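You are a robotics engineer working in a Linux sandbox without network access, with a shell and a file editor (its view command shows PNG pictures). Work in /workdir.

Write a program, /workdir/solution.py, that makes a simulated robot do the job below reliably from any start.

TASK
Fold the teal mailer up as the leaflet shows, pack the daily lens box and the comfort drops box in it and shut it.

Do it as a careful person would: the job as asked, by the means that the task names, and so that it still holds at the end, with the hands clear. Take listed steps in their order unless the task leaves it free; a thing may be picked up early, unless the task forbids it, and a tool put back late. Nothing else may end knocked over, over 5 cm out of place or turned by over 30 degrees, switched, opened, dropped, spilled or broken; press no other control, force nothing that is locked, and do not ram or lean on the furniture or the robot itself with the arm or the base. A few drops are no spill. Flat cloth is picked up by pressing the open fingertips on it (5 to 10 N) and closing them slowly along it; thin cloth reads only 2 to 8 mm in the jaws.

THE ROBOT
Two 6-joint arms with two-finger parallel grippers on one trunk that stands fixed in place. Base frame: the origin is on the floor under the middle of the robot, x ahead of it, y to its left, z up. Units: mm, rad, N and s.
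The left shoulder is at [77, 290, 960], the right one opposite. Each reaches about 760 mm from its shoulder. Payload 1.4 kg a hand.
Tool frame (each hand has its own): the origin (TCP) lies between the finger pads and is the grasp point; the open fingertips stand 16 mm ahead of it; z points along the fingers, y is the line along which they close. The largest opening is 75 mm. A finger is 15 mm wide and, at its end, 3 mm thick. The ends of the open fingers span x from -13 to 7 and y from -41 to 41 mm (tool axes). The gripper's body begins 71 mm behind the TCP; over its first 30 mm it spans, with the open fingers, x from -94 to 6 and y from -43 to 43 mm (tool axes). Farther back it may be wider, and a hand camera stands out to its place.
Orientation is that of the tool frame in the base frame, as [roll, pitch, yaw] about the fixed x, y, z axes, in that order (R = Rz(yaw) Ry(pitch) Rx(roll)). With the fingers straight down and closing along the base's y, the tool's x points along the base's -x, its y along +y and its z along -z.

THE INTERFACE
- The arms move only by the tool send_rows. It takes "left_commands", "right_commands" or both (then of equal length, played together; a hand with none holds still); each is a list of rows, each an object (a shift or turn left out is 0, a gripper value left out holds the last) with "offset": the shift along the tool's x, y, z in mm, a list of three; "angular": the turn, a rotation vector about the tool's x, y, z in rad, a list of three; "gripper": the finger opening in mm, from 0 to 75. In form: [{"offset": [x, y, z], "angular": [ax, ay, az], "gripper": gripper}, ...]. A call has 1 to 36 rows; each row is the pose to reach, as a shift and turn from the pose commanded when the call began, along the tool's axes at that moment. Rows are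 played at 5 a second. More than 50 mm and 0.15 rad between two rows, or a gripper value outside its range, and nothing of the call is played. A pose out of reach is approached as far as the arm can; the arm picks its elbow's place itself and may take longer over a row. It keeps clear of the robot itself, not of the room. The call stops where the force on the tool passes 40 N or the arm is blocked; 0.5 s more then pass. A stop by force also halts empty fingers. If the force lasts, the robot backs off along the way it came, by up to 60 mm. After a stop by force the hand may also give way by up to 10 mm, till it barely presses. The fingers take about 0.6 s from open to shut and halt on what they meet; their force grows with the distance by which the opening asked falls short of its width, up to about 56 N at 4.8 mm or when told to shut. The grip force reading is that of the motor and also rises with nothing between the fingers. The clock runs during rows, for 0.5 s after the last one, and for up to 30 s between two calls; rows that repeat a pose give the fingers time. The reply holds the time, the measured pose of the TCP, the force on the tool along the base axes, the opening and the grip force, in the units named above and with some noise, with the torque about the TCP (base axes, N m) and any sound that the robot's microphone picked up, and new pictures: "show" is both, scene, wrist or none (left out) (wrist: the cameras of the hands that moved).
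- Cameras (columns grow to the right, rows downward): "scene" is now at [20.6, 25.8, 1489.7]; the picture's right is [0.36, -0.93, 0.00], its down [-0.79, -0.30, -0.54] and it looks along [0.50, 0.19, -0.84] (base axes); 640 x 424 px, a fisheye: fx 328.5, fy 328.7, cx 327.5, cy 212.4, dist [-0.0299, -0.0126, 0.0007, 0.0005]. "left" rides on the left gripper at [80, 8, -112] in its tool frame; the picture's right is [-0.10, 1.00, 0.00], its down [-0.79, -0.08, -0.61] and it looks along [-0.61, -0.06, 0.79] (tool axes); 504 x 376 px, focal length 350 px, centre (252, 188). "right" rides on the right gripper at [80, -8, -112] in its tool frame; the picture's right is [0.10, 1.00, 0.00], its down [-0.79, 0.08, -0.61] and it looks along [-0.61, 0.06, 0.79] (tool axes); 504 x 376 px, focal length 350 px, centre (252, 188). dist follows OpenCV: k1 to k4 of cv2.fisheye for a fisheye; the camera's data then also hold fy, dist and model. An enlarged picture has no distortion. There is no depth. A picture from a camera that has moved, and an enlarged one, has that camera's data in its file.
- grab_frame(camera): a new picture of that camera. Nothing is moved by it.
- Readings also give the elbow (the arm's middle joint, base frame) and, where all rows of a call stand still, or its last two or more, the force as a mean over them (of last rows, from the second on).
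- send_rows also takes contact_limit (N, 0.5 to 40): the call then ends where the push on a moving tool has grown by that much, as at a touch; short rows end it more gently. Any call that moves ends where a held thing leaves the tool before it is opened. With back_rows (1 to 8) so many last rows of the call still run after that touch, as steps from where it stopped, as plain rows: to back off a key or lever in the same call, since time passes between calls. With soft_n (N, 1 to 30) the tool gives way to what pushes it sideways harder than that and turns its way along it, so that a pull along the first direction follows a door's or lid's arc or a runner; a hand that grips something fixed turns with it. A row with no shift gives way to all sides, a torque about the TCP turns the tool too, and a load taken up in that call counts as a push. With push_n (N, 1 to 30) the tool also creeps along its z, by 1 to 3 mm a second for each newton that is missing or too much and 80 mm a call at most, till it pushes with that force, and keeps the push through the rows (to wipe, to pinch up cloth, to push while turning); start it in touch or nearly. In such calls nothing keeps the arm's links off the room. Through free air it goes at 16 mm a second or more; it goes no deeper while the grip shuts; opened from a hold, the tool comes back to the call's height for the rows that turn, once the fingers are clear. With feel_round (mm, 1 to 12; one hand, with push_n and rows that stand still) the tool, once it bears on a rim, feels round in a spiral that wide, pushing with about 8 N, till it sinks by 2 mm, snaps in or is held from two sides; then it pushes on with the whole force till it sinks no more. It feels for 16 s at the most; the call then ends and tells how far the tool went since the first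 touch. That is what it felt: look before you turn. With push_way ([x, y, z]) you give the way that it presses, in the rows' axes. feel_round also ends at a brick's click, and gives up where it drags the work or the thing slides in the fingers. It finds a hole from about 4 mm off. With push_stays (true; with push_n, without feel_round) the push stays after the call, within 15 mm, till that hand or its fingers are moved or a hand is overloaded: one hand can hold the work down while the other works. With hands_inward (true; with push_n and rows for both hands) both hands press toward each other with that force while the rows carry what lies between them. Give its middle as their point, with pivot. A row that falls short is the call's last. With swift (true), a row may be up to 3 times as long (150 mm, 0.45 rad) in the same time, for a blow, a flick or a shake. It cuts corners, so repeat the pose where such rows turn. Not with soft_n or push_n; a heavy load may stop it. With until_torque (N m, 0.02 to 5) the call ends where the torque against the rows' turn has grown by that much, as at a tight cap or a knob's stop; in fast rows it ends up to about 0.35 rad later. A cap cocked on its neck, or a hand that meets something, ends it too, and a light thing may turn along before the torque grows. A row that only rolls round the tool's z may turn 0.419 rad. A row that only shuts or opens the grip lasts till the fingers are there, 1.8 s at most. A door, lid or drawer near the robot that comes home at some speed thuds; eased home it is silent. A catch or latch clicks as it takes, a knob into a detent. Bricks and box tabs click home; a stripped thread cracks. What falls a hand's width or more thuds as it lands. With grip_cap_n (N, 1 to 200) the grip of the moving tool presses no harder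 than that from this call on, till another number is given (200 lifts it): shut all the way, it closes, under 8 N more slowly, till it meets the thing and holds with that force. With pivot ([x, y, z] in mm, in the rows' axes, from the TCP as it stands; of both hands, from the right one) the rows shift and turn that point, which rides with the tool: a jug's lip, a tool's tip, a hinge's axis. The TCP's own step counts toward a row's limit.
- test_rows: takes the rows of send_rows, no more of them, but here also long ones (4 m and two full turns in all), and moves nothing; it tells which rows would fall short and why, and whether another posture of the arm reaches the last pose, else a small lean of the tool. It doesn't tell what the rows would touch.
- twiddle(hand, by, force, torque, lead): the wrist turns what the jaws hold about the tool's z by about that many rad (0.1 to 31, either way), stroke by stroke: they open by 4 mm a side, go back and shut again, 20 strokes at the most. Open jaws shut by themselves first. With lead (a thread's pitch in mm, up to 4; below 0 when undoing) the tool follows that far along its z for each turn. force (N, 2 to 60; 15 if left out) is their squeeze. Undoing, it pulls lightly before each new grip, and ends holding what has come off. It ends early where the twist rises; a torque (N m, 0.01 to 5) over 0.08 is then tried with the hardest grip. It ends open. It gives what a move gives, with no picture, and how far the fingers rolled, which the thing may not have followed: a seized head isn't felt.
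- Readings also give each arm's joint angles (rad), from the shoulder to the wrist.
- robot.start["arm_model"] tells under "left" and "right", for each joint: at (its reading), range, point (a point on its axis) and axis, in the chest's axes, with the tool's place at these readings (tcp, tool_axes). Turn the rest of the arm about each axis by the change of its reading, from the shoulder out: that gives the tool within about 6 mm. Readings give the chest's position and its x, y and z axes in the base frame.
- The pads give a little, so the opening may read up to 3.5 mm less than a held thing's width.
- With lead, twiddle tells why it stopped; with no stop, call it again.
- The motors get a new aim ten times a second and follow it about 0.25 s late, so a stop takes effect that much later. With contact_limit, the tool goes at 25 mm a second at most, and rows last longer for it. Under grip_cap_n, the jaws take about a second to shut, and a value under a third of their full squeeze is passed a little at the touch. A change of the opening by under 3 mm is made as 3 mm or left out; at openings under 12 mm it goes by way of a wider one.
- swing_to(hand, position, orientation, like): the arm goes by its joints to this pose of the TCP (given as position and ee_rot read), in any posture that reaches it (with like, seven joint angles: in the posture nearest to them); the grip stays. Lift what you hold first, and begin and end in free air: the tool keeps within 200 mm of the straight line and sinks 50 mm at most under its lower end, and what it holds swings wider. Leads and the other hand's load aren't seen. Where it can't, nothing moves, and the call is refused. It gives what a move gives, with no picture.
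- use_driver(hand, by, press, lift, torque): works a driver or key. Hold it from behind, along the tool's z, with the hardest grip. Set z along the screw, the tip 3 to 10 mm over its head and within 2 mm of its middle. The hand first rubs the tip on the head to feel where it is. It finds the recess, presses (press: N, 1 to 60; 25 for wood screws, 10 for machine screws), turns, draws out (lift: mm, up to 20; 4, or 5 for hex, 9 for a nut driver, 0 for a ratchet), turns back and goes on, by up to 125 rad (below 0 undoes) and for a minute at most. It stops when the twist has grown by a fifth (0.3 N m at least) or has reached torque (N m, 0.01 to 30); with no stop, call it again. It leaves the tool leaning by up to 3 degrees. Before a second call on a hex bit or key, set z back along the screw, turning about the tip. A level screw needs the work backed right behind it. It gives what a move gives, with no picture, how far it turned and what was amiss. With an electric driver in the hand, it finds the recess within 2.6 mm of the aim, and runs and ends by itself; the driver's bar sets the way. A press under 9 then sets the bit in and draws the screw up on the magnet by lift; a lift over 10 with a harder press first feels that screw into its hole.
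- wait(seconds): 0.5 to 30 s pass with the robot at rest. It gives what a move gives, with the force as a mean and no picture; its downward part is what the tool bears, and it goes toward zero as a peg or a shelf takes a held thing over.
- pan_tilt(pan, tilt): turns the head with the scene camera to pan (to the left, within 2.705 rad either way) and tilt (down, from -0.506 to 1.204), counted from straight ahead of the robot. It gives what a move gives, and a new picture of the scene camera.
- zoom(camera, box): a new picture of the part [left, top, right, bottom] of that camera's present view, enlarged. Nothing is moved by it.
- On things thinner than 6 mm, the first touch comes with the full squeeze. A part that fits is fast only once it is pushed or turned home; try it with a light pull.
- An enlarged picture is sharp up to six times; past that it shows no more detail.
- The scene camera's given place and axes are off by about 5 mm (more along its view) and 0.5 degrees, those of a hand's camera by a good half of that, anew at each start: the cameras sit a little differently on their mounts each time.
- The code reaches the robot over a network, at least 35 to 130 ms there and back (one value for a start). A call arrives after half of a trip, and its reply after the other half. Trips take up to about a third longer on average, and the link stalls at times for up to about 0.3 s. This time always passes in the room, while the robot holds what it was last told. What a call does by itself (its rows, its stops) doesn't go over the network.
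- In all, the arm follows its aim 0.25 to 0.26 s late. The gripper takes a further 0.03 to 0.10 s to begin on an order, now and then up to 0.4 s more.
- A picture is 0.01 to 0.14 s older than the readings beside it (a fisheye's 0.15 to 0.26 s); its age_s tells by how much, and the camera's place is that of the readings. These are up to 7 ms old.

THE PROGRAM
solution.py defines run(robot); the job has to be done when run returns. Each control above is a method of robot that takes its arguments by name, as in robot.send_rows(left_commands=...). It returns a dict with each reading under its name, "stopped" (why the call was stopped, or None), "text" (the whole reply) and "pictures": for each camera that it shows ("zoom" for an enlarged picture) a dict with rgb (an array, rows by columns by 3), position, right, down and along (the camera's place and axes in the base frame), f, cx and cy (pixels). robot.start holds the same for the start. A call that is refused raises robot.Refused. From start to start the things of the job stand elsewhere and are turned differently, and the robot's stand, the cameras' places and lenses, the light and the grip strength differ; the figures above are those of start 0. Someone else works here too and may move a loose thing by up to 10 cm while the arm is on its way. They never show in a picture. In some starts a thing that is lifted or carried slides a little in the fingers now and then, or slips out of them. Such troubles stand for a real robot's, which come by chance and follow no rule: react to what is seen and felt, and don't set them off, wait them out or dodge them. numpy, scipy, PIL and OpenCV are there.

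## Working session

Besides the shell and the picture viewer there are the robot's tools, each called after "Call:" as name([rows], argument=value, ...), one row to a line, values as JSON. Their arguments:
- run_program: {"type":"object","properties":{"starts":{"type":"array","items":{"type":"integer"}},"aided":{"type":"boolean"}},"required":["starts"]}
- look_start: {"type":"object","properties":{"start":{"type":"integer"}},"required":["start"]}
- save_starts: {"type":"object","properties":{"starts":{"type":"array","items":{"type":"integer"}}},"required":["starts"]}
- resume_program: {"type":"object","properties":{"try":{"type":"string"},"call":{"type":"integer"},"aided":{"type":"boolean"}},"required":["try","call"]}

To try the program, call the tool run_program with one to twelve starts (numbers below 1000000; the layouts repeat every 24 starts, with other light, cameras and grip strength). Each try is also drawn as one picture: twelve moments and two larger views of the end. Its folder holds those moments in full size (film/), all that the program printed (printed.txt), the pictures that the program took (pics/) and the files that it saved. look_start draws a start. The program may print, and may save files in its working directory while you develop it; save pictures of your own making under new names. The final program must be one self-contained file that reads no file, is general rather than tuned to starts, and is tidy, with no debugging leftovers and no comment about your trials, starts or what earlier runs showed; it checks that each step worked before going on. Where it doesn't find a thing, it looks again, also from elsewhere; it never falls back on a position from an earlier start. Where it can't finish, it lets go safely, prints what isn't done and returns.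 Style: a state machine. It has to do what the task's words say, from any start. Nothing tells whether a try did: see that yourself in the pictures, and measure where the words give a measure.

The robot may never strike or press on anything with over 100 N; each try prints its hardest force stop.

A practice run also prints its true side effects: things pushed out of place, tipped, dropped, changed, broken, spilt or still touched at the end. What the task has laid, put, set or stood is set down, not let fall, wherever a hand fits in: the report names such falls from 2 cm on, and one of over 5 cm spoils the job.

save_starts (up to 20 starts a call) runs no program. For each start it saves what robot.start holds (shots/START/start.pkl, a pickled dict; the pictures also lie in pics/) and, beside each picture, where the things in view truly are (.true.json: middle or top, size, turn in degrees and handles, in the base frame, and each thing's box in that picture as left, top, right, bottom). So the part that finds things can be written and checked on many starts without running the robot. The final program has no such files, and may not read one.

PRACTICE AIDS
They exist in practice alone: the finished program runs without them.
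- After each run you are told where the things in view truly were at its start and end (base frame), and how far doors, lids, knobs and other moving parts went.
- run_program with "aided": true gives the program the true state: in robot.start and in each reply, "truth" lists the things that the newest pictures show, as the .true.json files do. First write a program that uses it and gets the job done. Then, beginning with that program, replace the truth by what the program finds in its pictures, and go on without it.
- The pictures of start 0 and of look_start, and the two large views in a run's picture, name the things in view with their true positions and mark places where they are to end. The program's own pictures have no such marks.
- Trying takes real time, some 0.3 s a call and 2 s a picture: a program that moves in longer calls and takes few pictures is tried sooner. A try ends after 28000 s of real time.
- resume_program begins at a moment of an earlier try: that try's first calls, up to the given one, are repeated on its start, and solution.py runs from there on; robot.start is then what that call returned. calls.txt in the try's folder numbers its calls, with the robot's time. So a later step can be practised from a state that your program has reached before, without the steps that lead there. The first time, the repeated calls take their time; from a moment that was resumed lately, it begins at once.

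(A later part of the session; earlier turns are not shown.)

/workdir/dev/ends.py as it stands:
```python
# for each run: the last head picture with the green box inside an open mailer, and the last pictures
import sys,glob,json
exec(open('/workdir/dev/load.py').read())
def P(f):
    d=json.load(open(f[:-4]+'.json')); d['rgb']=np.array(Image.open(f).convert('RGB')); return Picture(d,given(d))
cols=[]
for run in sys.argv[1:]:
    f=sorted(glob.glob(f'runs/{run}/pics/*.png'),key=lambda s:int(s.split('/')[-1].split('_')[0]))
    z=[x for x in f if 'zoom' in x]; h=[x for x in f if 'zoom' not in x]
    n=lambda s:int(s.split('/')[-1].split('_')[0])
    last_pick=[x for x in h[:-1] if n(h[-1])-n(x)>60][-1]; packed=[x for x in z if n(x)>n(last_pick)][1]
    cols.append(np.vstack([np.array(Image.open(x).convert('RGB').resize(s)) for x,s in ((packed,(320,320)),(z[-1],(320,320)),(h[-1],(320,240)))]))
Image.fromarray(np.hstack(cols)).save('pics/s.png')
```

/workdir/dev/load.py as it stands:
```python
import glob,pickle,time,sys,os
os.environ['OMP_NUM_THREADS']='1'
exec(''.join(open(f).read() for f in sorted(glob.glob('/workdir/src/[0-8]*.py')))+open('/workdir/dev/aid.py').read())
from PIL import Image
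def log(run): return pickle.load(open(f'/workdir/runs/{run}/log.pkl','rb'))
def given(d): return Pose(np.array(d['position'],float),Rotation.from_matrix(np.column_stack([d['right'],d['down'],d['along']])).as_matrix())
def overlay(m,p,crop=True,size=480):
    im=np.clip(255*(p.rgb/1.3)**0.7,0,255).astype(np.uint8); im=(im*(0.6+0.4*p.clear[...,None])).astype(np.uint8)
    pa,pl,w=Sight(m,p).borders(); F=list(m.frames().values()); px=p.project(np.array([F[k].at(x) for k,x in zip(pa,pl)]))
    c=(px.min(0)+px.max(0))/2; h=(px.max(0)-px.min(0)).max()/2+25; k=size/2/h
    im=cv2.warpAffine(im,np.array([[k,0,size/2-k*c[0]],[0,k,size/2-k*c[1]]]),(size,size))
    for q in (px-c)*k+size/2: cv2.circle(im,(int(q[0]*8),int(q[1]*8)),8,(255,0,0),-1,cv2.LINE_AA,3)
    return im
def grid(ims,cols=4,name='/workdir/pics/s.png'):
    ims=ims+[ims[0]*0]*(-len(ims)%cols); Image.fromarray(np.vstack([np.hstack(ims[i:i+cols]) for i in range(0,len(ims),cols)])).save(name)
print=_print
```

Call:
run_program(starts=[25,26,28,29,31,32,34,35])

```text
start 25: the program ran to its end; ended at 1152 s after 1329 calls; force stops 0; side effects: none; picture: runs/087_start25/film.png
truly, at the start (base frame, mm): teal mailer middle [483.0, -112.0, 741.0], turned -118.0 degrees; daily lens box middle [498.0, 208.0, 750.0], turned 85.0 degrees; teal mailer inside top [487.0, -114.0, 743.0], turned -118.0 degrees; comfort drops box middle [438.0, -487.0, 749.0], turned -11.0 degrees; teal mailer right front ear middle [358.0, -169.0, 741.0], turned to -0.0 degrees (shut 90.0, open 0.0); teal mailer right inner wall middle [395.0, -279.0, 741.0], turned to 0.0 degrees (shut 90.0, open 0.0); teal mailer right wall top middle [411.0, -249.0, 741.0], turned to 0.0 degrees (shut 90.0, open 0.0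); teal mailer right outer wall middle [427.0, -218.0, 741.0], turned to -0.0 degrees (shut 90.0, open 0.0); teal mailer front wall middle [408.0, -72.0, 741.0], turned to 0.0 degrees (shut 90.0, open 0.0); teal mailer right back ear middle [507.0, -247.0, 741.0], turned to 0.0 degrees (shut 90.0, open 0.0); teal mailer back wall middle [559.0, -152.0, 741.0], turned to -0.0 degrees (shut 90.0, open 0.0); teal mailer right lid wing middle [586.0, -280.0, 741.0], turned to 0.0 degrees (shut 90.0, open 0.0); teal mailer left front ear middle [460.0, 23.0, 741.0], turned to -0.0 degrees (shut 90.0, open 0.0); teal mailer left outer wall middle [539.0, -6.0, 741.0], turned to -0.0 degrees (shut 90.0, open 0.0); teal mailer lid middle [633.0, -191.0, 741.0], turned to -0.0 degrees (shut 90.0, open 0.0); orange t-shirt middle [652.0, 337.0, 768.0], its own corners (two of the hem, then the upper outer ends) [[589.0, 355.0, 742.0], [618.0, 268.0, 742.0], [648.0, 241.0, 741.0], [608.0, 419.0, 741.0]], the middle of its top edge [752.0, 316.0, 742.0], 20% lying open
truly, at the end (base frame, mm): teal mailer middle [388.0, -40.0, 741.0], turned -93.0 degrees; teal mailer right wall top middle [383.0, -125.0, 805.0], turned to 80.6 degrees (shut 90.0, open 0.0); teal mailer right front ear middle [353.0, -123.0, 772.0], turned to 89.5 degrees (shut 90.0, open 0.0); teal mailer right outer wall middle [383.0, -129.0, 773.0], turned to 89.6 degrees (shut 90.0, open 0.0); teal mailer right inner wall middle [383.0, -121.0, 775.0], turned to 98.7 degrees (shut 90.0, open 0.0); teal mailer right lid wing middle [385.0, -118.0, 779.0], turned to 89.1 degrees (shut 90.0, open 0.0); orange t-shirt middle [652.0, 337.0, 768.0], its own corners (two of the hem, then the upper outer ends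) [[589.0, 355.0, 742.0], [618.0, 268.0, 742.0], [648.0, 241.0, 741.0], [608.0, 419.0, 741.0]], the middle of its top edge [752.0, 316.0, 742.0], 20% lying open
truly, parts that move: teal mailer right front ear turns from 90 (shut) to 0 (open) degrees: -0 at the start, -39.7 to 156.5 on the way, 89.5 at the end; teal mailer right inner wall turns from 90 (shut) to 0 (open) degrees: 0 at the start, 0 to 111.1 on the way, 98.7 at the end; teal mailer right wall top turns from 90 (shut) to 0 (open) degrees: 0 at the start, 0 to 99.8 on the way, 80.6 at the end; teal mailer right outer wall turns from 90 (shut) to 0 (open) degrees: -0 at the start, -0 to 90.4 on the way, 89.6 at the end; teal mailer front wall turns from 90 (shut) to 0 (open) degrees: 0 at the start, -3.5 to 149.7 on the way, 89.4 at the end; teal mailer right back ear turns from 90 (shut) to 0 (open) degrees: 0 at the start, -1.2 to 151.5 on the way, 89.5 at the end; teal mailer back wall turns from 90 (shut) to 0 (open) degrees: -0 at the start, -0.5 to 103 on the way, 91 at the end; teal mailer right lid wing turns from 90 (shut) to 0 (open) degrees: 0 at the start, 0 to 145.2 on the way, 89.1 at the end
Step: survey the table
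Step: lay the daily lens box aside
Step: raise the back wall
Step: raise the front wall
Step: fold the front wall up
Step: fold the back wall up
Step: fold the left ears in
Step: fold the right ears in
Step: roll the left side wall in
Step: roll the right side wall in
Step: bend the lid back
Step: pack the daily lens box
Step: pack the comfort drops box
Trouble: the comfort drops box is not where it was
Step: pack the comfort drops box
Step: bend the left wing in
Step: bring the mailer within reach
Step: bend the right wing in
Step: bend the tuck
Step: shut the lid
Done: the mailer is folded, packed and shut.

start 26: the program ran to its end; ended at 1331 s after 1581 calls; force stops 0; side effects: none; picture: runs/087_start26/film.png
truly, at the start (base frame, mm): teal mailer middle [457.0, 23.0, 741.0], turned -94.0 degrees; daily lens box middle [405.0, 360.0, 750.0], turned 152.0 degrees; teal mailer inside top [461.0, 23.0, 743.0], turned -94.0 degrees; comfort drops box middle [406.0, -357.0, 749.0], turned 90.0 degrees; teal mailer left front ear middle [380.0, 137.0, 741.0], turned to -0.0 degrees (shut 90.0, open 0.0); teal mailer front wall middle [372.0, 29.0, 741.0], turned to 0.0 degrees (shut 90.0, open 0.0); teal mailer left outer wall middle [465.0, 143.0, 741.0], turned to -0.0 degrees (shut 90.0, open 0.0); teal mailer right front ear middle [366.0, -80.0, 741.0], turned to -0.0 degrees (shut 90.0, open 0.0); teal mailer left wall top middle [467.0, 177.0, 741.0], turned to 0.0 degrees (shut 90.0, open 0.0); teal mailer left inner wall middle [469.0, 211.0, 741.0], turned to 0.0 degrees (shut 90.0, open 0.0); teal mailer right outer wall middle [449.0, -97.0, 741.0], turned to -0.0 degrees (shut 90.0, open 0.0); teal mailer right wall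 top middle [446.0, -132.0, 741.0], turned to 0.0 degrees (shut 90.0, open 0.0); teal mailer left back ear middle [548.0, 126.0, 741.0], turned to 0.0 degrees (shut 90.0, open 0.0); teal mailer right inner wall middle [444.0, -166.0, 741.0], turned to 0.0 degrees (shut 90.0, open 0.0); teal mailer back wall middle [542.0, 17.0, 741.0], turned to -0.0 degrees (shut 90.0, open 0.0); teal mailer right back ear middle [533.0, -91.0, 741.0], turned to 0.0 degrees (shut 90.0, open 0.0)
truly, at the end (base frame, mm): teal mailer middle [380.0, 3.0, 741.0], turned -92.0 degrees; daily lens box middle [389.0, 6.0, 753.0], turned 87.0 degrees; orange t-shirt middle [602.0, 487.0, 768.0], its own corners (two of the hem, then the upper outer ends) [[539.0, 505.0, 742.0], [567.0, 418.0, 742.0], [598.0, 391.0, 741.0], [558.0, 569.0, 741.0]], the middle of its top edge [701.0, 466.0, 742.0], 20% lying open; teal mailer left wall top middle [383.0, 89.0, 805.0], turned to 80.9 degrees (shut 90.0, open 0.0); teal mailer left front ear middle [353.0, 89.0, 772.0], turned to 89.5 degrees (shut 90.0, open 0.0); teal mailer left outer wall middle [383.0, 92.0, 773.0], turned to 89.6 degrees (shut 90.0, open 0.0); teal mailer right wall top middle [378.0, -82.0, 805.0], turned to 81.3 degrees (shut 90.0, open 0.0); teal mailer left inner wall middle [383.0, 85.0, 775.0], turned to 98.4 degrees (shut 90.0, open 0.0); teal mailer left lid wing middle [384.0, 81.0, 779.0], turned to 89.1 degrees (shut 90.0, open 0.0); teal mailer right front ear middle [347.0, -81.0, 772.0], turned to 89.5 degrees (shut 90.0, open 0.0); teal mailer right outer wall middle [377.0, -85.0, 773.0], turned to 89.6 degrees (shut 90.0, open 0.0); teal mailer right inner wall middle [378.0, -78.0, 775.0], turned to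 97.9 degrees (shut 90.0, open 0.0); teal mailer right lid wing middle [379.0, -74.0, 779.0], turned to 89.1 degrees (shut 90.0, open 0.0)
truly, parts that move: teal mailer left front ear turns from 90 (shut) to 0 (open) degrees: -0 at the start, -27.9 to 156.9 on the way, 89.5 at the end; teal mailer front wall turns from 90 (shut) to 0 (open) degrees: 0 at the start, -3.8 to 147.1 on the way, 89.4 at the end; teal mailer left outer wall turns from 90 (shut) to 0 (open) degrees: -0 at the start, -0 to 90.5 on the way, 89.6 at the end; teal mailer right front ear turns from 90 (shut) to 0 (open) degrees: -0 at the start, -27.9 to 153.2 on the way, 89.5 at the end; teal mailer left wall top turns from 90 (shut) to 0 (open) degrees: 0 at the start, -0.2 to 99.2 on the way, 80.9 at the end; teal mailer left inner wall turns from 90 (shut) to 0 (open) degrees: 0 at the start, 0 to 107.4 on the way, 98.4 at the end; teal mailer right outer wall turns from 90 (shut) to 0 (open) degrees: -0 at the start, -0 to 90.4 on the way, 89.6 at the end; teal mailer right wall top turns from 90 (shut) to 0 (open) degrees: 0 at the start, 0 to 99.3 on the way, 81.3 at the end
Step: survey the table
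Step: lay the daily lens box aside
Step: lay the comfort drops box aside
Step: raise the back wall
Step: bring the mailer within reach
Step: raise the front wall
Step: fold the front wall up
Step: fold the back wall up
Step: fold the left ears in
Step: fold the right ears in
Step: roll the left side wall in
Step: roll the right side wall in
Step: bend the lid back
Step: pack the daily lens box
Step: pack the comfort drops box
Step: bend the left wing in
Step: bend the right wing in
Step: bend the tuck
Step: shut the lid
Trouble: the mailer cannot be made out
Step: open the lid again
Step: bend the tuck
Step: shut the lid
Done: the mailer is folded, packed and shut.

start 28: the program ran to its end; ended at 1288 s after 1384 calls; force stops 0; side effects: none; picture: runs/087_start28/film.png
truly, at the start (base frame, mm): teal mailer middle [429.0, -6.0, 741.0], turned -88.0 degrees; daily lens box middle [433.0, 316.0, 750.0], turned 20.0 degrees; teal mailer inside top [433.0, -6.0, 743.0], turned -88.0 degrees; comfort drops box middle [380.0, -302.0, 749.0], turned 22.0 degrees; teal mailer left front ear middle [342.0, 101.0, 741.0], turned to -0.0 degrees (shut 90.0, open 0.0); teal mailer left wall top middle [425.0, 149.0, 741.0], turned to 0.0 degrees (shut 90.0, open 0.0); teal mailer left outer wall middle [426.0, 114.0, 741.0], turned to -0.0 degrees (shut 90.0, open 0.0); teal mailer left inner wall middle [424.0, 183.0, 741.0], turned to 0.0 degrees (shut 90.0, open 0.0); teal mailer front wall middle [344.0, -8.0, 741.0], turned to 0.0 degrees (shut 90.0, open 0.0); teal mailer left back ear middle [510.0, 105.0, 741.0], turned to 0.0 degrees (shut 90.0, open 0.0); teal mailer back wall middle [515.0, -3.0, 741.0], turned to -0.0 degrees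 (shut 90.0, open 0.0); teal mailer right front ear middle [348.0, -117.0, 741.0], turned to -0.0 degrees (shut 90.0, open 0.0); teal mailer right outer wall middle [432.0, -126.0, 741.0], turned to -0.0 degrees (shut 90.0, open 0.0); teal mailer left lid wing middle [596.0, 99.0, 741.0], turned to 0.0 degrees (shut 90.0, open 0.0); teal mailer right inner wall middle [434.0, -195.0, 741.0], turned to 0.0 degrees (shut 90.0, open 0.0); teal mailer right wall top middle [433.0, -160.0, 741.0], turned to 0.0 degrees (shut 90.0, open 0.0)
truly, at the end (base frame, mm): teal mailer middle [391.0, -6.0, 741.0], turned -94.0 degrees; orange t-shirt middle [602.0, 437.0, 768.0], its own corners (two of the hem, then the upper outer ends) [[539.0, 455.0, 742.0], [568.0, 368.0, 742.0], [598.0, 341.0, 741.0], [558.0, 519.0, 741.0]], the middle of its top edge [702.0, 416.0, 742.0], 20% lying open; teal mailer right wall top middle [385.0, -91.0, 805.0], turned to 81.1 degrees (shut 90.0, open 0.0); teal mailer right front ear middle [355.0, -89.0, 772.0], turned to 89.5 degrees (shut 90.0, open 0.0); teal mailer right outer wall middle [385.0, -95.0, 773.0], turned to 89.6 degrees (shut 90.0, open 0.0); teal mailer right inner wall middle [385.0, -88.0, 775.0], turned to 98.2 degrees (shut 90.0, open 0.0); teal mailer left wall top middle [397.0, 79.0, 805.0], turned to 81.6 degrees (shut 90.0, open 0.0); teal mailer right lid wing middle [387.0, -84.0, 779.0], turned to 89.1 degrees (shut 90.0, open 0.0); teal mailer left front ear middle [366.0, 81.0, 772.0], turned to 89.5 degrees (shut 90.0, open 0.0); teal mailer left outer wall middle [397.0, 82.0, 773.0], turned to 89.6 degrees (shut 90.0, open 0.0); teal mailer left inner wall middle [397.0, 75.0, 775.0], turned to 97.7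 degrees (shut 90.0, open 0.0); teal mailer left lid wing middle [398.0, 71.0, 779.0], turned to 89.1 degrees (shut 90.0, open 0.0)
truly, parts that move: teal mailer left front ear turns from 90 (shut) to 0 (open) degrees: -0 at the start, -29.1 to 154.6 on the way, 89.5 at the end; teal mailer left wall top turns from 90 (shut) to 0 (open) degrees: 0 at the start, 0 to 97.8 on the way, 81.6 at the end; teal mailer left outer wall turns from 90 (shut) to 0 (open) degrees: -0 at the start, -0 to 90.5 on the way, 89.6 at the end; teal mailer left inner wall turns from 90 (shut) to 0 (open) degrees: 0 at the start, 0 to 104.3 on the way, 97.7 at the end; teal mailer front wall turns from 90 (shut) to 0 (open) degrees: 0 at the start, -3.6 to 147.3 on the way, 89.4 at the end; teal mailer left back ear turns from 90 (shut) to 0 (open) degrees: 0 at the start, -1.2 to 150.6 on the way, 89.5 at the end; teal mailer back wall turns from 90 (shut) to 0 (open) degrees: -0 at the start, -0.7 to 105.5 on the way, 91 at the end; teal mailer right front ear turns from 90 (shut) to 0 (open) degrees: -0 at the start, -29.1 to 157.1 on the way, 89.5 at the end
Step: survey the table
Step: lay the daily lens box aside
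Step: lay the comfort drops box aside
Step: raise the back wall
Step: bring the mailer within reach
Step: raise the front wall
Step: fold the front wall up
Step: fold the back wall up
Step: fold the left ears in
Step: fold the right ears in
Step: roll the left side wall in
Step: roll the right side wall in
Step: bend the lid back
Step: pack the daily lens box
Step: pack the comfort drops box
Step: bend the left wing in
Step: bring the mailer within reach
Step: bend the right wing in
Step: bend the tuck
Step: shut the lid
Done: the mailer is folded, packed and shut.

start 29: the program ran to its end; ended at 1182 s after 1360 calls; force stops 0; side effects: none; picture: runs/087_start29/film.png
truly, at the start (base frame, mm): teal mailer middle [431.0, 53.0, 741.0], turned -85.0 degrees; daily lens box middle [380.0, 353.0, 750.0], turned 109.0 degrees; teal mailer inside top [435.0, 54.0, 743.0], turned -85.0 degrees; comfort drops box middle [424.0, -321.0, 749.0], turned -175.0 degrees; teal mailer right front ear middle [358.0, -63.0, 741.0], turned to -0.0 degrees (shut 90.0, open 0.0); teal mailer left front ear middle [338.0, 154.0, 741.0], turned to -0.0 degrees (shut 90.0, open 0.0); teal mailer front wall middle [347.0, 46.0, 741.0], turned to 0.0 degrees (shut 90.0, open 0.0); teal mailer right outer wall middle [442.0, -66.0, 741.0], turned to -0.0 degrees (shut 90.0, open 0.0); teal mailer left outer wall middle [421.0, 173.0, 741.0], turned to -0.0 degrees (shut 90.0, open 0.0); teal mailer right wall top middle [445.0, -101.0, 741.0], turned to 0.0 degrees (shut 90.0, open 0.0); teal mailer right inner wall middle [449.0, -135.0, 741.0], turned to 0.0 degrees (shut 90.0, open 0.0); teal mailer left wall top middle [417.0, 207.0, 741.0], turned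 to 0.0 degrees (shut 90.0, open 0.0); teal mailer left inner wall middle [414.0, 242.0, 741.0], turned to 0.0 degrees (shut 90.0, open 0.0); teal mailer left back ear middle [505.0, 169.0, 741.0], turned to 0.0 degrees (shut 90.0, open 0.0); teal mailer right back ear middle [525.0, -47.0, 741.0], turned to 0.0 degrees (shut 90.0, open 0.0); teal mailer back wall middle [517.0, 61.0, 741.0], turned to -0.0 degrees (shut 90.0, open 0.0)
truly, at the end (base frame, mm): teal mailer middle [381.0, 59.0, 741.0], turned -91.0 degrees; daily lens box middle [385.0, 64.0, 753.0], turned 89.0 degrees; teal mailer left wall top middle [382.0, 144.0, 805.0], turned to 83.4 degrees (shut 90.0, open 0.0); teal mailer left front ear middle [352.0, 145.0, 772.0], turned to 89.5 degrees (shut 90.0, open 0.0); teal mailer left outer wall middle [383.0, 147.0, 773.0], turned to 89.6 degrees (shut 90.0, open 0.0); teal mailer left inner wall middle [382.0, 140.0, 774.0], turned to 95.9 degrees (shut 90.0, open 0.0); teal mailer left lid wing middle [384.0, 136.0, 779.0], turned to 89.1 degrees (shut 90.0, open 0.0); orange t-shirt middle [602.0, 487.0, 768.0], its own corners (two of the hem, then the upper outer ends) [[539.0, 505.0, 742.0], [567.0, 418.0, 742.0], [598.0, 391.0, 741.0], [558.0, 569.0, 741.0]], the middle of its top edge [701.0, 466.0, 742.0], 20% lying open; mailing box middle [610.0, -316.0, 770.0], turned 124.0 degrees; teal mailer front wall middle [326.0, 60.0, 773.0], turned to 89.4 degrees (shut 90.0, open 0.0); teal mailer tuck flap middle [329.0, 60.0, 772.0], turned to 88.1 degrees (shut 90.0, open 0.0); teal mailer lid middle [381.0, 59.0, 802.0], turned to 91.5 degrees (shut 90.0, open 0.0)
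truly, parts that move: teal mailer right front ear turns from 90 (shut) to 0 (open) degrees: -0 at the start, -22.3 to 152.4 on the way, 89.5 at the end; teal mailer left front ear turns from 90 (shut) to 0 (open) degrees: -0 at the start, -22.3 to 156.6 on the way, 89.5 at the end; teal mailer front wall turns from 90 (shut) to 0 (open) degrees: 0 at the start, -3.5 to 144.4 on the way, 89.4 at the end; teal mailer right outer wall turns from 90 (shut) to 0 (open) degrees: -0 at the start, -0 to 90.4 on the way, 89.6 at the end; teal mailer left outer wall turns from 90 (shut) to 0 (open) degrees: -0 at the start, -0 to 90.4 on the way, 89.6 at the end; teal mailer right wall top turns from 90 (shut) to 0 (open) degrees: 0 at the start, -0.2 to 99.6 on the way, 81.2 at the end; teal mailer right inner wall turns from 90 (shut) to 0 (open) degrees: 0 at the start, 0 to 108 on the way, 98 at the end; teal mailer left wall top turns from 90 (shut) to 0 (open) degrees: 0 at the start, 0 to 98.8 on the way, 83.4 at the end
Step: survey the table
Step: lay the daily lens box aside
Step: raise the back wall
Step: bring the mailer within reach
Step: raise the front wall
Step: fold the front wall up
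Step: fold the back wall up
Step: fold the left ears in
Step: fold the right ears in
Step: roll the left side wall in
Step: roll the right side wall in
Step: bend the lid back
Step: pack the daily lens box
Step: pack the comfort drops box
Trouble: the comfort drops box is not where it was
Step: pack the comfort drops box
Step: bend the left wing in
Step: bend the right wing in
Step: bring the mailer within reach
Step: bend the tuck
Step: shut the lid
Done: the mailer is folded, packed and shut.

start 31: the program ran to its end; ended at 1135 s after 1342 calls; force stops 0; side effects: none; picture: runs/087_start31/film.png
truly, at the start (base frame, mm): teal mailer middle [460.0, -26.0, 741.0], turned -102.0 degrees; daily lens box middle [481.0, 321.0, 750.0], turned 100.0 degrees; teal mailer inside top [463.0, -27.0, 743.0], turned -102.0 degrees; comfort drops box middle [492.0, -336.0, 749.0], turned 144.0 degrees; teal mailer right front ear middle [354.0, -114.0, 741.0], turned to -0.0 degrees (shut 90.0, open 0.0); teal mailer left front ear middle [401.0, 99.0, 741.0], turned to -0.0 degrees (shut 90.0, open 0.0); teal mailer right wall top middle [426.0, -177.0, 741.0], turned to 0.0 degrees (shut 90.0, open 0.0); teal mailer right outer wall middle [434.0, -143.0, 741.0], turned to -0.0 degrees (shut 90.0, open 0.0); teal mailer right inner wall middle [419.0, -210.0, 741.0], turned to 0.0 degrees (shut 90.0, open 0.0); teal mailer front wall middle [376.0, -7.0, 741.0], turned to 0.0 degrees (shut 90.0, open 0.0); teal mailer left outer wall middle [485.0, 92.0, 741.0], turned to -0.0 degrees (shut 90.0, open 0.0); teal mailer left wall top middle [493.0, 126.0, 741.0], turned to 0.0 degrees (shut 90.0, open 0.0); teal mailer left inner wall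 middle [500.0, 159.0, 741.0], turned to 0.0 degrees (shut 90.0, open 0.0); teal mailer right back ear middle [518.0, -150.0, 741.0], turned to 0.0 degrees (shut 90.0, open 0.0); teal mailer back wall middle [543.0, -44.0, 741.0], turned to -0.0 degrees (shut 90.0, open 0.0); teal mailer left back ear middle [565.0, 62.0, 741.0], turned to 0.0 degrees (shut 90.0, open 0.0)
truly, at the end (base frame, mm): teal mailer middle [398.0, -29.0, 741.0], turned -90.0 degrees; teal mailer right wall top middle [398.0, -114.0, 805.0], turned to 80.7 degrees (shut 90.0, open 0.0); teal mailer right front ear middle [367.0, -113.0, 772.0], turned to 89.5 degrees (shut 90.0, open 0.0); teal mailer right outer wall middle [398.0, -117.0, 773.0], turned to 89.6 degrees (shut 90.0, open 0.0); teal mailer right inner wall middle [398.0, -110.0, 775.0], turned to 98.5 degrees (shut 90.0, open 0.0); teal mailer right lid wing middle [399.0, -106.0, 779.0], turned to 89.1 degrees (shut 90.0, open 0.0); orange t-shirt middle [652.0, 437.0, 768.0], its own corners (two of the hem, then the upper outer ends) [[589.0, 455.0, 742.0], [618.0, 368.0, 742.0], [648.0, 341.0, 741.0], [608.0, 519.0, 741.0]], the middle of its top edge [752.0, 416.0, 742.0], 20% lying open; teal mailer left wall top middle [398.0, 57.0, 805.0], turned to 83.9 degrees (shut 90.0, open 0.0); teal mailer left front ear middle [368.0, 57.0, 772.0], turned to 89.5 degrees (shut 90.0, open 0.0); teal mailer left outer wall middle [399.0, 60.0, 773.0], turned to 89.6 degrees (shut 90.0, open 0.0)
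truly, parts that move: teal mailer right front ear turns from 90 (shut) to 0 (open) degrees: -0 at the start, -27.9 to 152.6 on the way, 89.5 at the end; teal mailer left front ear turns from 90 (shut) to 0 (open) degrees: -0 at the start, -27.9 to 157.7 on the way, 89.5 at the end; teal mailer right wall top turns from 90 (shut) to 0 (open) degrees: 0 at the start, -0.3 to 99.5 on the way, 80.7 at the end; teal mailer right outer wall turns from 90 (shut) to 0 (open) degrees: -0 at the start, -0 to 90.4 on the way, 89.6 at the end; teal mailer right inner wall turns from 90 (shut) to 0 (open) degrees: 0 at the start, 0 to 107.9 on the way, 98.5 at the end; teal mailer front wall turns from 90 (shut) to 0 (open) degrees: 0 at the start, -3.3 to 146.8 on the way, 89.4 at the end; teal mailer left outer wall turns from 90 (shut) to 0 (open) degrees: -0 at the start, -0 to 91.2 on the way, 89.6 at the end; teal mailer left wall top turns from 90 (shut) to 0 (open) degrees: 0 at the start, 0 to 97.9 on the way, 83.9 at the end
Step: survey the table
Step: lay the daily lens box aside
Step: lay the comfort drops box aside
Step: raise the back wall
Step: raise the front wall
Step: fold the front wall up
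Step: fold the back wall up
Step: fold the left ears in
Step: fold the right ears in
Step: roll the left side wall in
Step: roll the right side wall in
Step: bend the lid back
Step: pack the daily lens box
Step: pack the comfort drops box
Step: bend the left wing in
Step: bend the right wing in
Step: bring the mailer within reach
Step: bend the tuck
Step: shut the lid
Done: the mailer is folded, packed and shut.

start 32: the program ran to its end; ended at 1184 s after 1368 calls; force stops 1, the hardest at 40 N; side effects: none; picture: runs/087_start32/film.png
truly, at the start (base frame, mm): teal mailer middle [415.0, -24.0, 741.0], turned -80.0 degrees; daily lens box middle [404.0, 331.0, 750.0], turned -46.0 degrees; teal mailer inside top [419.0, -24.0, 743.0], turned -80.0 degrees; comfort drops box middle [390.0, -366.0, 749.0], turned -41.0 degrees; teal mailer left front ear middle [314.0, 69.0, 741.0], turned to -0.0 degrees (shut 90.0, open 0.0); teal mailer left wall top middle [389.0, 128.0, 741.0], turned to 0.0 degrees (shut 90.0, open 0.0); teal mailer left outer wall middle [395.0, 94.0, 741.0], turned to -0.0 degrees (shut 90.0, open 0.0); teal mailer left inner wall middle [383.0, 162.0, 741.0], turned to 0.0 degrees (shut 90.0, open 0.0); teal mailer front wall middle [331.0, -39.0, 741.0], turned to 0.0 degrees (shut 90.0, open 0.0); teal mailer right front ear middle [350.0, -146.0, 741.0], turned to -0.0 degrees (shut 90.0, open 0.0); teal mailer left back ear middle [479.0, 97.0, 741.0], turned to 0.0 degrees (shut 90.0, open 0.0); teal mailer right outer wall middle [435.0, -142.0, 741.0], turned to -0.0 degrees (shut 90.0, open 0.0); teal mailer right wall top middle [441.0, -177.0, 741.0], turned to 0.0 degrees (shut 90.0, open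 0.0); teal mailer back wall middle [499.0, -10.0, 741.0], turned to -0.0 degrees (shut 90.0, open 0.0); teal mailer right inner wall middle [447.0, -211.0, 741.0], turned to 0.0 degrees (shut 90.0, open 0.0); teal mailer left lid wing middle [565.0, 103.0, 741.0], turned to 0.0 degrees (shut 90.0, open 0.0)
truly, at the end (base frame, mm): teal mailer middle [376.0, -22.0, 741.0], turned -92.0 degrees; orange t-shirt middle [602.0, 437.0, 768.0], its own corners (two of the hem, then the upper outer ends) [[539.0, 455.0, 742.0], [568.0, 368.0, 742.0], [598.0, 341.0, 741.0], [558.0, 519.0, 741.0]], the middle of its top edge [702.0, 416.0, 742.0], 20% lying open; teal mailer right wall top middle [374.0, -107.0, 805.0], turned to 80.8 degrees (shut 90.0, open 0.0); teal mailer right front ear middle [343.0, -106.0, 772.0], turned to 89.5 degrees (shut 90.0, open 0.0); teal mailer right outer wall middle [373.0, -110.0, 773.0], turned to 89.6 degrees (shut 90.0, open 0.0); teal mailer right inner wall middle [374.0, -103.0, 775.0], turned to 98.5 degrees (shut 90.0, open 0.0); teal mailer right lid wing middle [375.0, -99.0, 779.0], turned to 89.1 degrees (shut 90.0, open 0.0); teal mailer left wall top middle [379.0, 63.0, 805.0], turned to 80.9 degrees (shut 90.0, open 0.0); teal mailer left front ear middle [349.0, 64.0, 772.0], turned to 89.5 degrees (shut 90.0, open 0.0); teal mailer left outer wall middle [379.0, 67.0, 773.0], turned to 89.6 degrees (shut 90.0, open 0.0); teal mailer left inner wall middle [379.0, 60.0, 775.0], turned to 98.4 degrees (shut 90.0, open 0.0); teal mailer left lid wing middle [380.0, 56.0, 779.0], turned to 89.1 degrees (shut 90.0, open 0.0)
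truly, parts that move: teal mailer left front ear turns from 90 (shut) to 0 (open) degrees: -0 at the start, -28.1 to 153.7 on the way, 89.5 at the end; teal mailer left wall top turns from 90 (shut) to 0 (open) degrees: 0 at the start, 0 to 99.1 on the way, 80.9 at the end; teal mailer left outer wall turns from 90 (shut) to 0 (open) degrees: -0 at the start, -0 to 90.4 on the way, 89.6 at the end; teal mailer left inner wall turns from 90 (shut) to 0 (open) degrees: 0 at the start, 0 to 110.6 on the way, 98.4 at the end; teal mailer front wall turns from 90 (shut) to 0 (open) degrees: 0 at the start, -3.6 to 147.1 on the way, 89.4 at the end; teal mailer right front ear turns from 90 (shut) to 0 (open) degrees: -0 at the start, -28.1 to 155.6 on the way, 89.5 at the end; teal mailer left back ear turns from 90 (shut) to 0 (open) degrees: 0 at the start, -1.1 to 150.7 on the way, 89.5 at the end; teal mailer right outer wall turns from 90 (shut) to 0 (open) degrees: -0 at the start, -0 to 90.4 on the way, 89.6 at the end
Step: survey the table
Step: lay the daily lens box aside
Step: lay the comfort drops box aside
Trouble: the comfort drops box is not where it was
Step: raise the back wall
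Step: bring the mailer within reach
Step: raise the front wall
Step: fold the front wall up
Step: fold the back wall up
Step: fold the left ears in
Step: fold the right ears in
Step: roll the left side wall in
Step: roll the right side wall in
Step: bend the lid back
Step: pack the daily lens box
Step: pack the comfort drops box
Step: bend the left wing in
Step: bend the right wing in
Step: bring the mailer within reach
Step: bend the tuck
Step: shut the lid
Done: the mailer is folded, packed and shut.

start 34: the program ran to its end; ended at 1174 s after 1347 calls; force stops 0; side effects: none; picture: runs/087_start34/film.png
truly, at the start (base frame, mm): teal mailer middle [473.0, -134.0, 741.0], turned -86.0 degrees; daily lens box middle [481.0, 179.0, 750.0], turned -64.0 degrees; teal mailer inside top [477.0, -134.0, 743.0], turned -86.0 degrees; comfort drops box middle [479.0, -438.0, 749.0], turned -124.0 degrees; teal mailer right front ear middle [397.0, -248.0, 741.0], turned to -0.0 degrees (shut 90.0, open 0.0); orange t-shirt middle [652.0, 337.0, 768.0], its own corners (two of the hem, then the upper outer ends) [[589.0, 355.0, 742.0], [618.0, 268.0, 742.0], [648.0, 241.0, 741.0], [608.0, 419.0, 741.0]], the middle of its top edge [752.0, 316.0, 742.0], 20% lying open; teal mailer right inner wall middle [486.0, -323.0, 741.0], turned to 0.0 degrees (shut 90.0, open 0.0); teal mailer right wall top middle [484.0, -289.0, 741.0], turned to 0.0 degrees (shut 90.0, open 0.0)
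truly, at the end (base frame, mm): teal mailer middle [387.0, -54.0, 741.0], turned -91.0 degrees; teal mailer right wall top middle [385.0, -139.0, 805.0], turned to 80.7 degrees (shut 90.0, open 0.0); teal mailer right front ear middle [355.0, -138.0, 772.0], turned to 89.5 degrees (shut 90.0, open 0.0); teal mailer right outer wall middle [385.0, -142.0, 773.0], turned to 89.6 degrees (shut 90.0, open 0.0); teal mailer right inner wall middle [385.0, -135.0, 775.0], turned to 98.5 degrees (shut 90.0, open 0.0); teal mailer right lid wing middle [387.0, -131.0, 779.0], turned to 89.1 degrees (shut 90.0, open 0.0); orange t-shirt middle [652.0, 337.0, 768.0], its own corners (two of the hem, then the upper outer ends) [[589.0, 355.0, 742.0], [618.0, 268.0, 742.0], [648.0, 241.0, 741.0], [608.0, 419.0, 741.0]], the middle of its top edge [752.0, 316.0, 742.0], 20% lying open
truly, parts that move: teal mailer right front ear turns from 90 (shut) to 0 (open) degrees: -0 at the start, -22.8 to 159.3 on the way, 89.5 at the end; teal mailer right inner wall turns from 90 (shut) to 0 (open) degrees: 0 at the start, 0 to 109.6 on the way, 98.5 at the end; teal mailer right wall top turns from 90 (shut) to 0 (open) degrees: 0 at the start, 0 to 98.7 on the way, 80.7 at the end; teal mailer right outer wall turns from 90 (shut) to 0 (open) degrees: -0 at the start, -0 to 90.4 on the way, 89.6 at the end; teal mailer front wall turns from 90 (shut) to 0 (open) degrees: 0 at the start, -3.6 to 144.6 on the way, 89.4 at the end; teal mailer right back ear turns from 90 (shut) to 0 (open) degrees: 0 at the start, -1.1 to 149.6 on the way, 89.5 at the end; teal mailer left back ear turns from 90 (shut) to 0 (open) degrees: 0 at the start, -5.1 to 152.3 on the way, 89.5 at the end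; teal mailer left outer wall turns from 90 (shut) to 0 (open) degrees: -0 at the start, -0 to 90.6 on the way, 89.6 at the end
Step: survey the table
Step: lay the daily lens box aside
Step: lay the comfort drops box aside
Step: raise the back wall
Step: raise the front wall
Step: fold the front wall up
Step: fold the back wall up
Step: fold the left ears in
Step: fold the right ears in
Step: roll the left side wall in
Step: roll the right side wall in
Step: bend the lid back
Step: pack the daily lens box
Step: bring the mailer within reach
Step: pack the comfort drops box
Step: bend the left wing in
Step: bend the right wing in
Step: bend the tuck
Step: shut the lid
Done: the mailer is folded, packed and shut.

start 35: the program ran to its end; ended at 1193 s after 1382 calls; force stops 0; side effects: none; picture: runs/087_start35/film.png
truly, at the start (base frame, mm): teal mailer middle [413.0, 138.0, 741.0], turned -85.0 degrees; daily lens box middle [445.0, 401.0, 750.0], turned 125.0 degrees; teal mailer inside top [417.0, 139.0, 743.0], turned -85.0 degrees; comfort drops box middle [424.0, -233.0, 749.0], turned -119.0 degrees; teal mailer left inner wall middle [396.0, 327.0, 741.0], turned to 0.0 degrees (shut 90.0, open 0.0); teal mailer left wall top middle [399.0, 292.0, 741.0], turned to 0.0 degrees (shut 90.0, open 0.0); teal mailer left front ear middle [320.0, 239.0, 741.0], turned to -0.0 degrees (shut 90.0, open 0.0); mailing box middle [644.0, -346.0, 770.0], turned 11.0 degrees; teal mailer left outer wall middle [402.0, 258.0, 741.0], turned to -0.0 degrees (shut 90.0, open 0.0); teal mailer right inner wall middle [430.0, -50.0, 741.0], turned to 0.0 degrees (shut 90.0, open 0.0)
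truly, at the end (base frame, mm): teal mailer middle [387.0, 41.0, 741.0], turned -85.0 degrees; daily lens box middle [393.0, 46.0, 753.0], turned 94.0 degrees; teal mailer left wall top middle [380.0, 126.0, 805.0], turned to 83.3 degrees (shut 90.0, open 0.0); orange t-shirt middle [602.0, 537.0, 768.0], its own corners (two of the hem, then the upper outer ends) [[539.0, 555.0, 742.0], [567.0, 468.0, 742.0], [598.0, 441.0, 741.0], [558.0, 619.0, 741.0]], the middle of its top edge [701.0, 516.0, 742.0], 20% lying open; teal mailer left front ear middle [350.0, 123.0, 772.0], turned to 89.5 degrees (shut 90.0, open 0.0); teal mailer left outer wall middle [380.0, 129.0, 773.0], turned to 89.6 degrees (shut 90.0, open 0.0); teal mailer left inner wall middle [380.0, 122.0, 774.0], turned to 96.0 degrees (shut 90.0, open 0.0); teal mailer left lid wing middle [382.0, 118.0, 779.0], turned to 89.1 degrees (shut 90.0, open 0.0); mailing box middle [644.0, -346.0, 770.0], turned 11.0 degrees
truly, parts that move: teal mailer left inner wall turns from 90 (shut) to 0 (open) degrees: 0 at the start, 0 to 105.5 on the way, 96 at the end; teal mailer left wall top turns from 90 (shut) to 0 (open) degrees: 0 at the start, 0 to 99.1 on the way, 83.3 at the end; teal mailer left front ear turns from 90 (shut) to 0 (open) degrees: -0 at the start, -34.7 to 157 on the way, 89.5 at the end; teal mailer left outer wall turns from 90 (shut) to 0 (open) degrees: -0 at the start, -0.1 to 90.6 on the way, 89.6 at the end; teal mailer right inner wall turns from 90 (shut) to 0 (open) degrees: 0 at the start, 0 to 109.8 on the way, 98.3 at the end; teal mailer left back ear turns from 90 (shut) to 0 (open) degrees: 0 at the start, -1.2 to 152.1 on the way, 89.5 at the end; teal mailer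 front wall turns from 90 (shut) to 0 (open) degrees: 0 at the start, -3 to 148.5 on the way, 89.4 at the end; teal mailer left lid wing turns from 90 (shut) to 0 (open) degrees: 0 at the start, -2.7 to 145.4 on the way, 89.1 at the end
Step: survey the table
Step: lay the daily lens box aside
Step: lay the comfort drops box aside
Step: raise the back wall
Step: bring the mailer within reach
Step: raise the front wall
Step: fold the front wall up
Step: fold the back wall up
Step: fold the left ears in
Step: fold the right ears in
Step: roll the left side wall in
Step: roll the right side wall in
Step: bend the lid back
Step: pack the daily lens box
Step: pack the comfort drops box
Step: bend the left wing in
Step: bring the mailer within reach
Step: bend the right wing in
Step: bend the tuck
Step: shut the lid
Done: the mailer is folded, packed and shut.
```

```bash
cd /workdir && cmp solution.py backup/solution_084.py && echo same
python3 dev/ends.py 087_start25 087_start26 087_start28 087_start29 && cp pics/s.png pics/s_a.png && python3 dev/ends.py 087_start31 087_start32 087_start34 087_start35 && cp pics/s.png pics/s_b.png; ls runs/087_start26 runs/087_start32
```

```text
same
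runs/087_start26:
calls.txt
film
film.png
pics
printed.txt
solution.py

runs/087_start32:
calls.txt
film
film.png
pics
printed.txt
solution.py
```

View /workdir/pics/s_a.png

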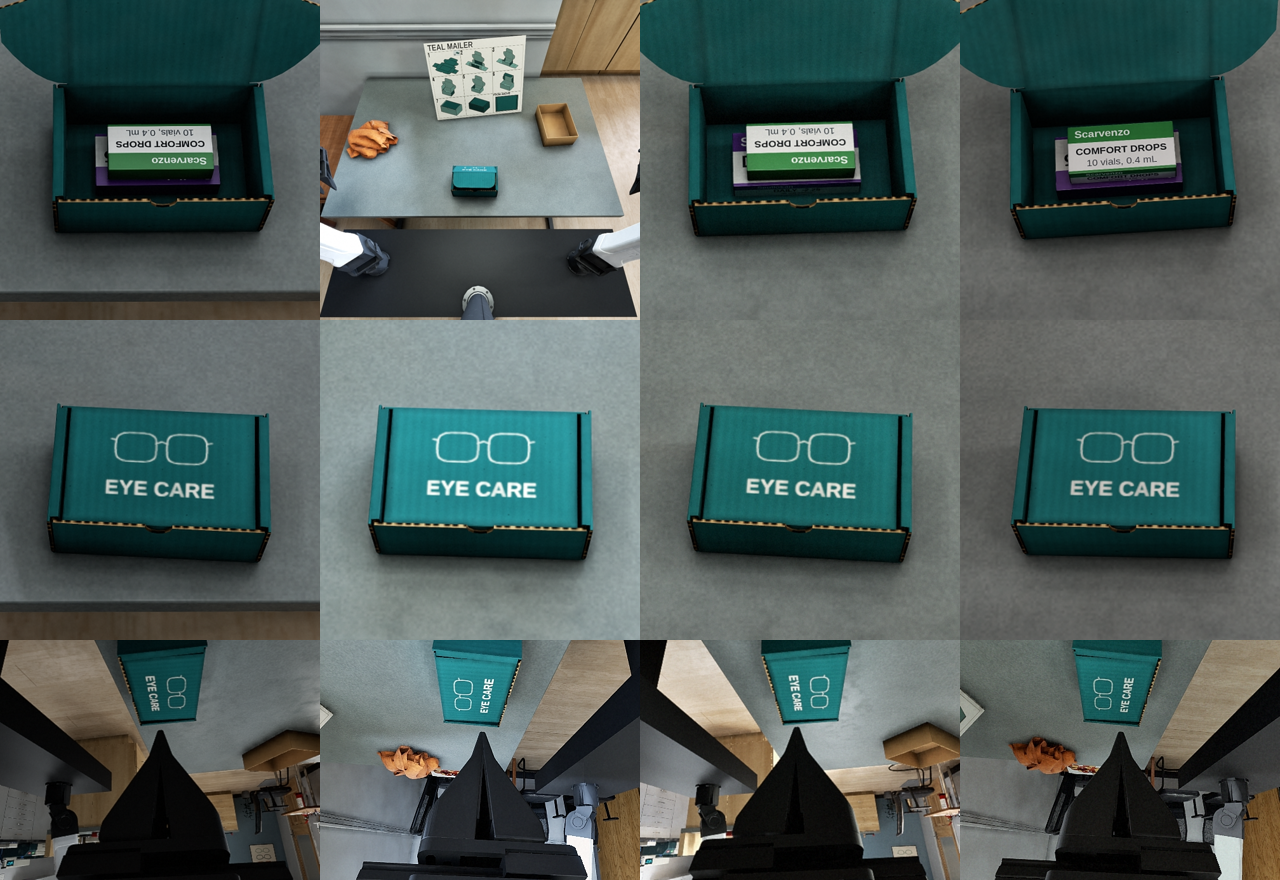

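View /workdir/pics/s_b.png

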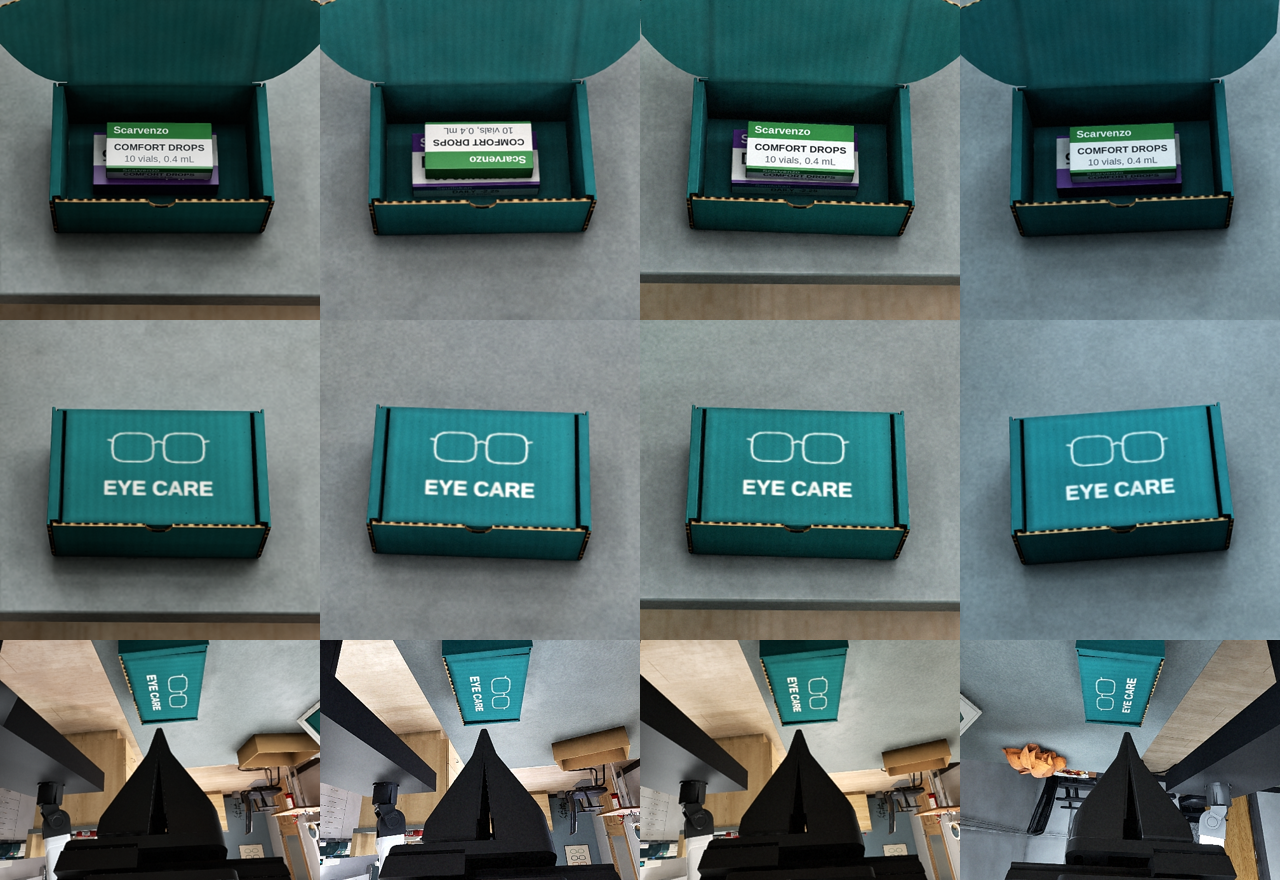

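```bash
cd /workdir && cat dev/ends.py; ls runs/087_start26/pics | grep png | tail -110 | tr '\n' ' '; echo; grep -n -i -E "stop|force" runs/087_start32/calls.txt | head; head -5 runs/087_start32/calls.txt; cat runs/087_start26/printed.txt | tail -12
```

```text
# for each run: the last head picture with the green box inside an open mailer, and the last pictures
import sys,glob,json
exec(open('/workdir/dev/load.py').read())
def P(f):
    d=json.load(open(f[:-4]+'.json')); d['rgb']=np.array(Image.open(f).convert('RGB')); return Picture(d,given(d))
cols=[]
for run in sys.argv[1:]:
    f=sorted(glob.glob(f'runs/{run}/pics/*.png'),key=lambda s:int(s.split('/')[-1].split('_')[0]))
    z=[x for x in f if 'zoom' in x]; h=[x for x in f if 'zoom' not in x]
    n=lambda s:int(s.split('/')[-1].split('_')[0])
    last_pick=[x for x in h[:-1] if n(h[-1])-n(x)>60][-1]; packed=[x for x in z if n(x)>n(last_pick)][1]
    cols.append(np.vstack([np.array(Image.open(x).convert('RGB').resize(s)) for x,s in ((packed,(320,320)),(z[-1],(320,320)),(h[-1],(320,240)))]))
Image.fromarray(np.hstack(cols)).save('pics/s.png')
1383_right.png 1387_zoom.png 1388_zoom.png 1389_zoom.png 138_zoom.png 1392_zoom.png 1393_zoom.png 1394_zoom.png 141_zoom.png 142_zoom.png 1433_zoom.png 1436_zoom.png 143_zoom.png 1449_zoom.png 148_zoom.png 1497_zoom.png 149_zoom.png 1504_zoom.png 150_zoom.png 1511_zoom.png 151_zoom.png 154_left.png 1560_zoom.png 1574_zoom.png 1583_zoom.png 1594_zoom.png 1605_zoom.png 1608_zoom.png 1609_zoom.png 1633_zoom.png 1639_right.png 1643_zoom.png 164_left.png 167_left.png 195_zoom.png 196_zoom.png 197_zoom.png 198_zoom.png 201_right.png 211_right.png 214_right.png 242_zoom.png 243_zoom.png 244_zoom.png 254_zoom.png 266_zoom.png 269_zoom.png 272_zoom.png 281_zoom.png 297_zoom.png 326_zoom.png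 327_zoom.png 328_zoom.png 335_zoom.png 349_zoom.png 352_zoom.png 360_zoom.png 361_zoom.png 362_zoom.png 365_zoom.png 402_zoom.png 403_zoom.png 404_zoom.png 410_zoom.png 467_zoom.png 468_zoom.png 469_zoom.png 472_zoom.png 497_zoom.png 498_zoom.png 499_zoom.png 502_zoom.png 516_zoom.png 588_zoom.png 589_zoom.png 590_zoom.png 593_zoom.png 606_zoom.png 678_zoom.png 679_zoom.png 680_zoom.png 683_zoom.png 704_zoom.png 742_zoom.png 758_zoom.png 798_zoom.png 799_zoom.png 800_zoom.png 804_zoom.png 825_zoom.png 826_zoom.png 827_zoom.png 908_zoom.png 909_zoom.png 910_zoom.png 911_zoom.png 915_zoom.png 926_zoom.png 927_zoom.png 928_zoom.png 958_zoom.png 959_zoom.png 960_zoom.png 961_zoom.png 962_zoom.png 966_left.png 975_left.png 978_left.png 996_zoom.png 997_left.png 
1 0.8 s swing_to
2 1.5 s swing_to
3 1.6 s test_rows
4 4.6 s send_rows
5 5.4 s swing_to
Step: bend the lid back
Step: pack the daily lens box
Step: pack the comfort drops box
Step: bend the left wing in
Step: bend the right wing in
Step: bend the tuck
Step: shut the lid
Trouble: the mailer cannot be made out
Step: open the lid again
Step: bend the tuck
Step: shut the lid
Done: the mailer is folded, packed and shut.
```

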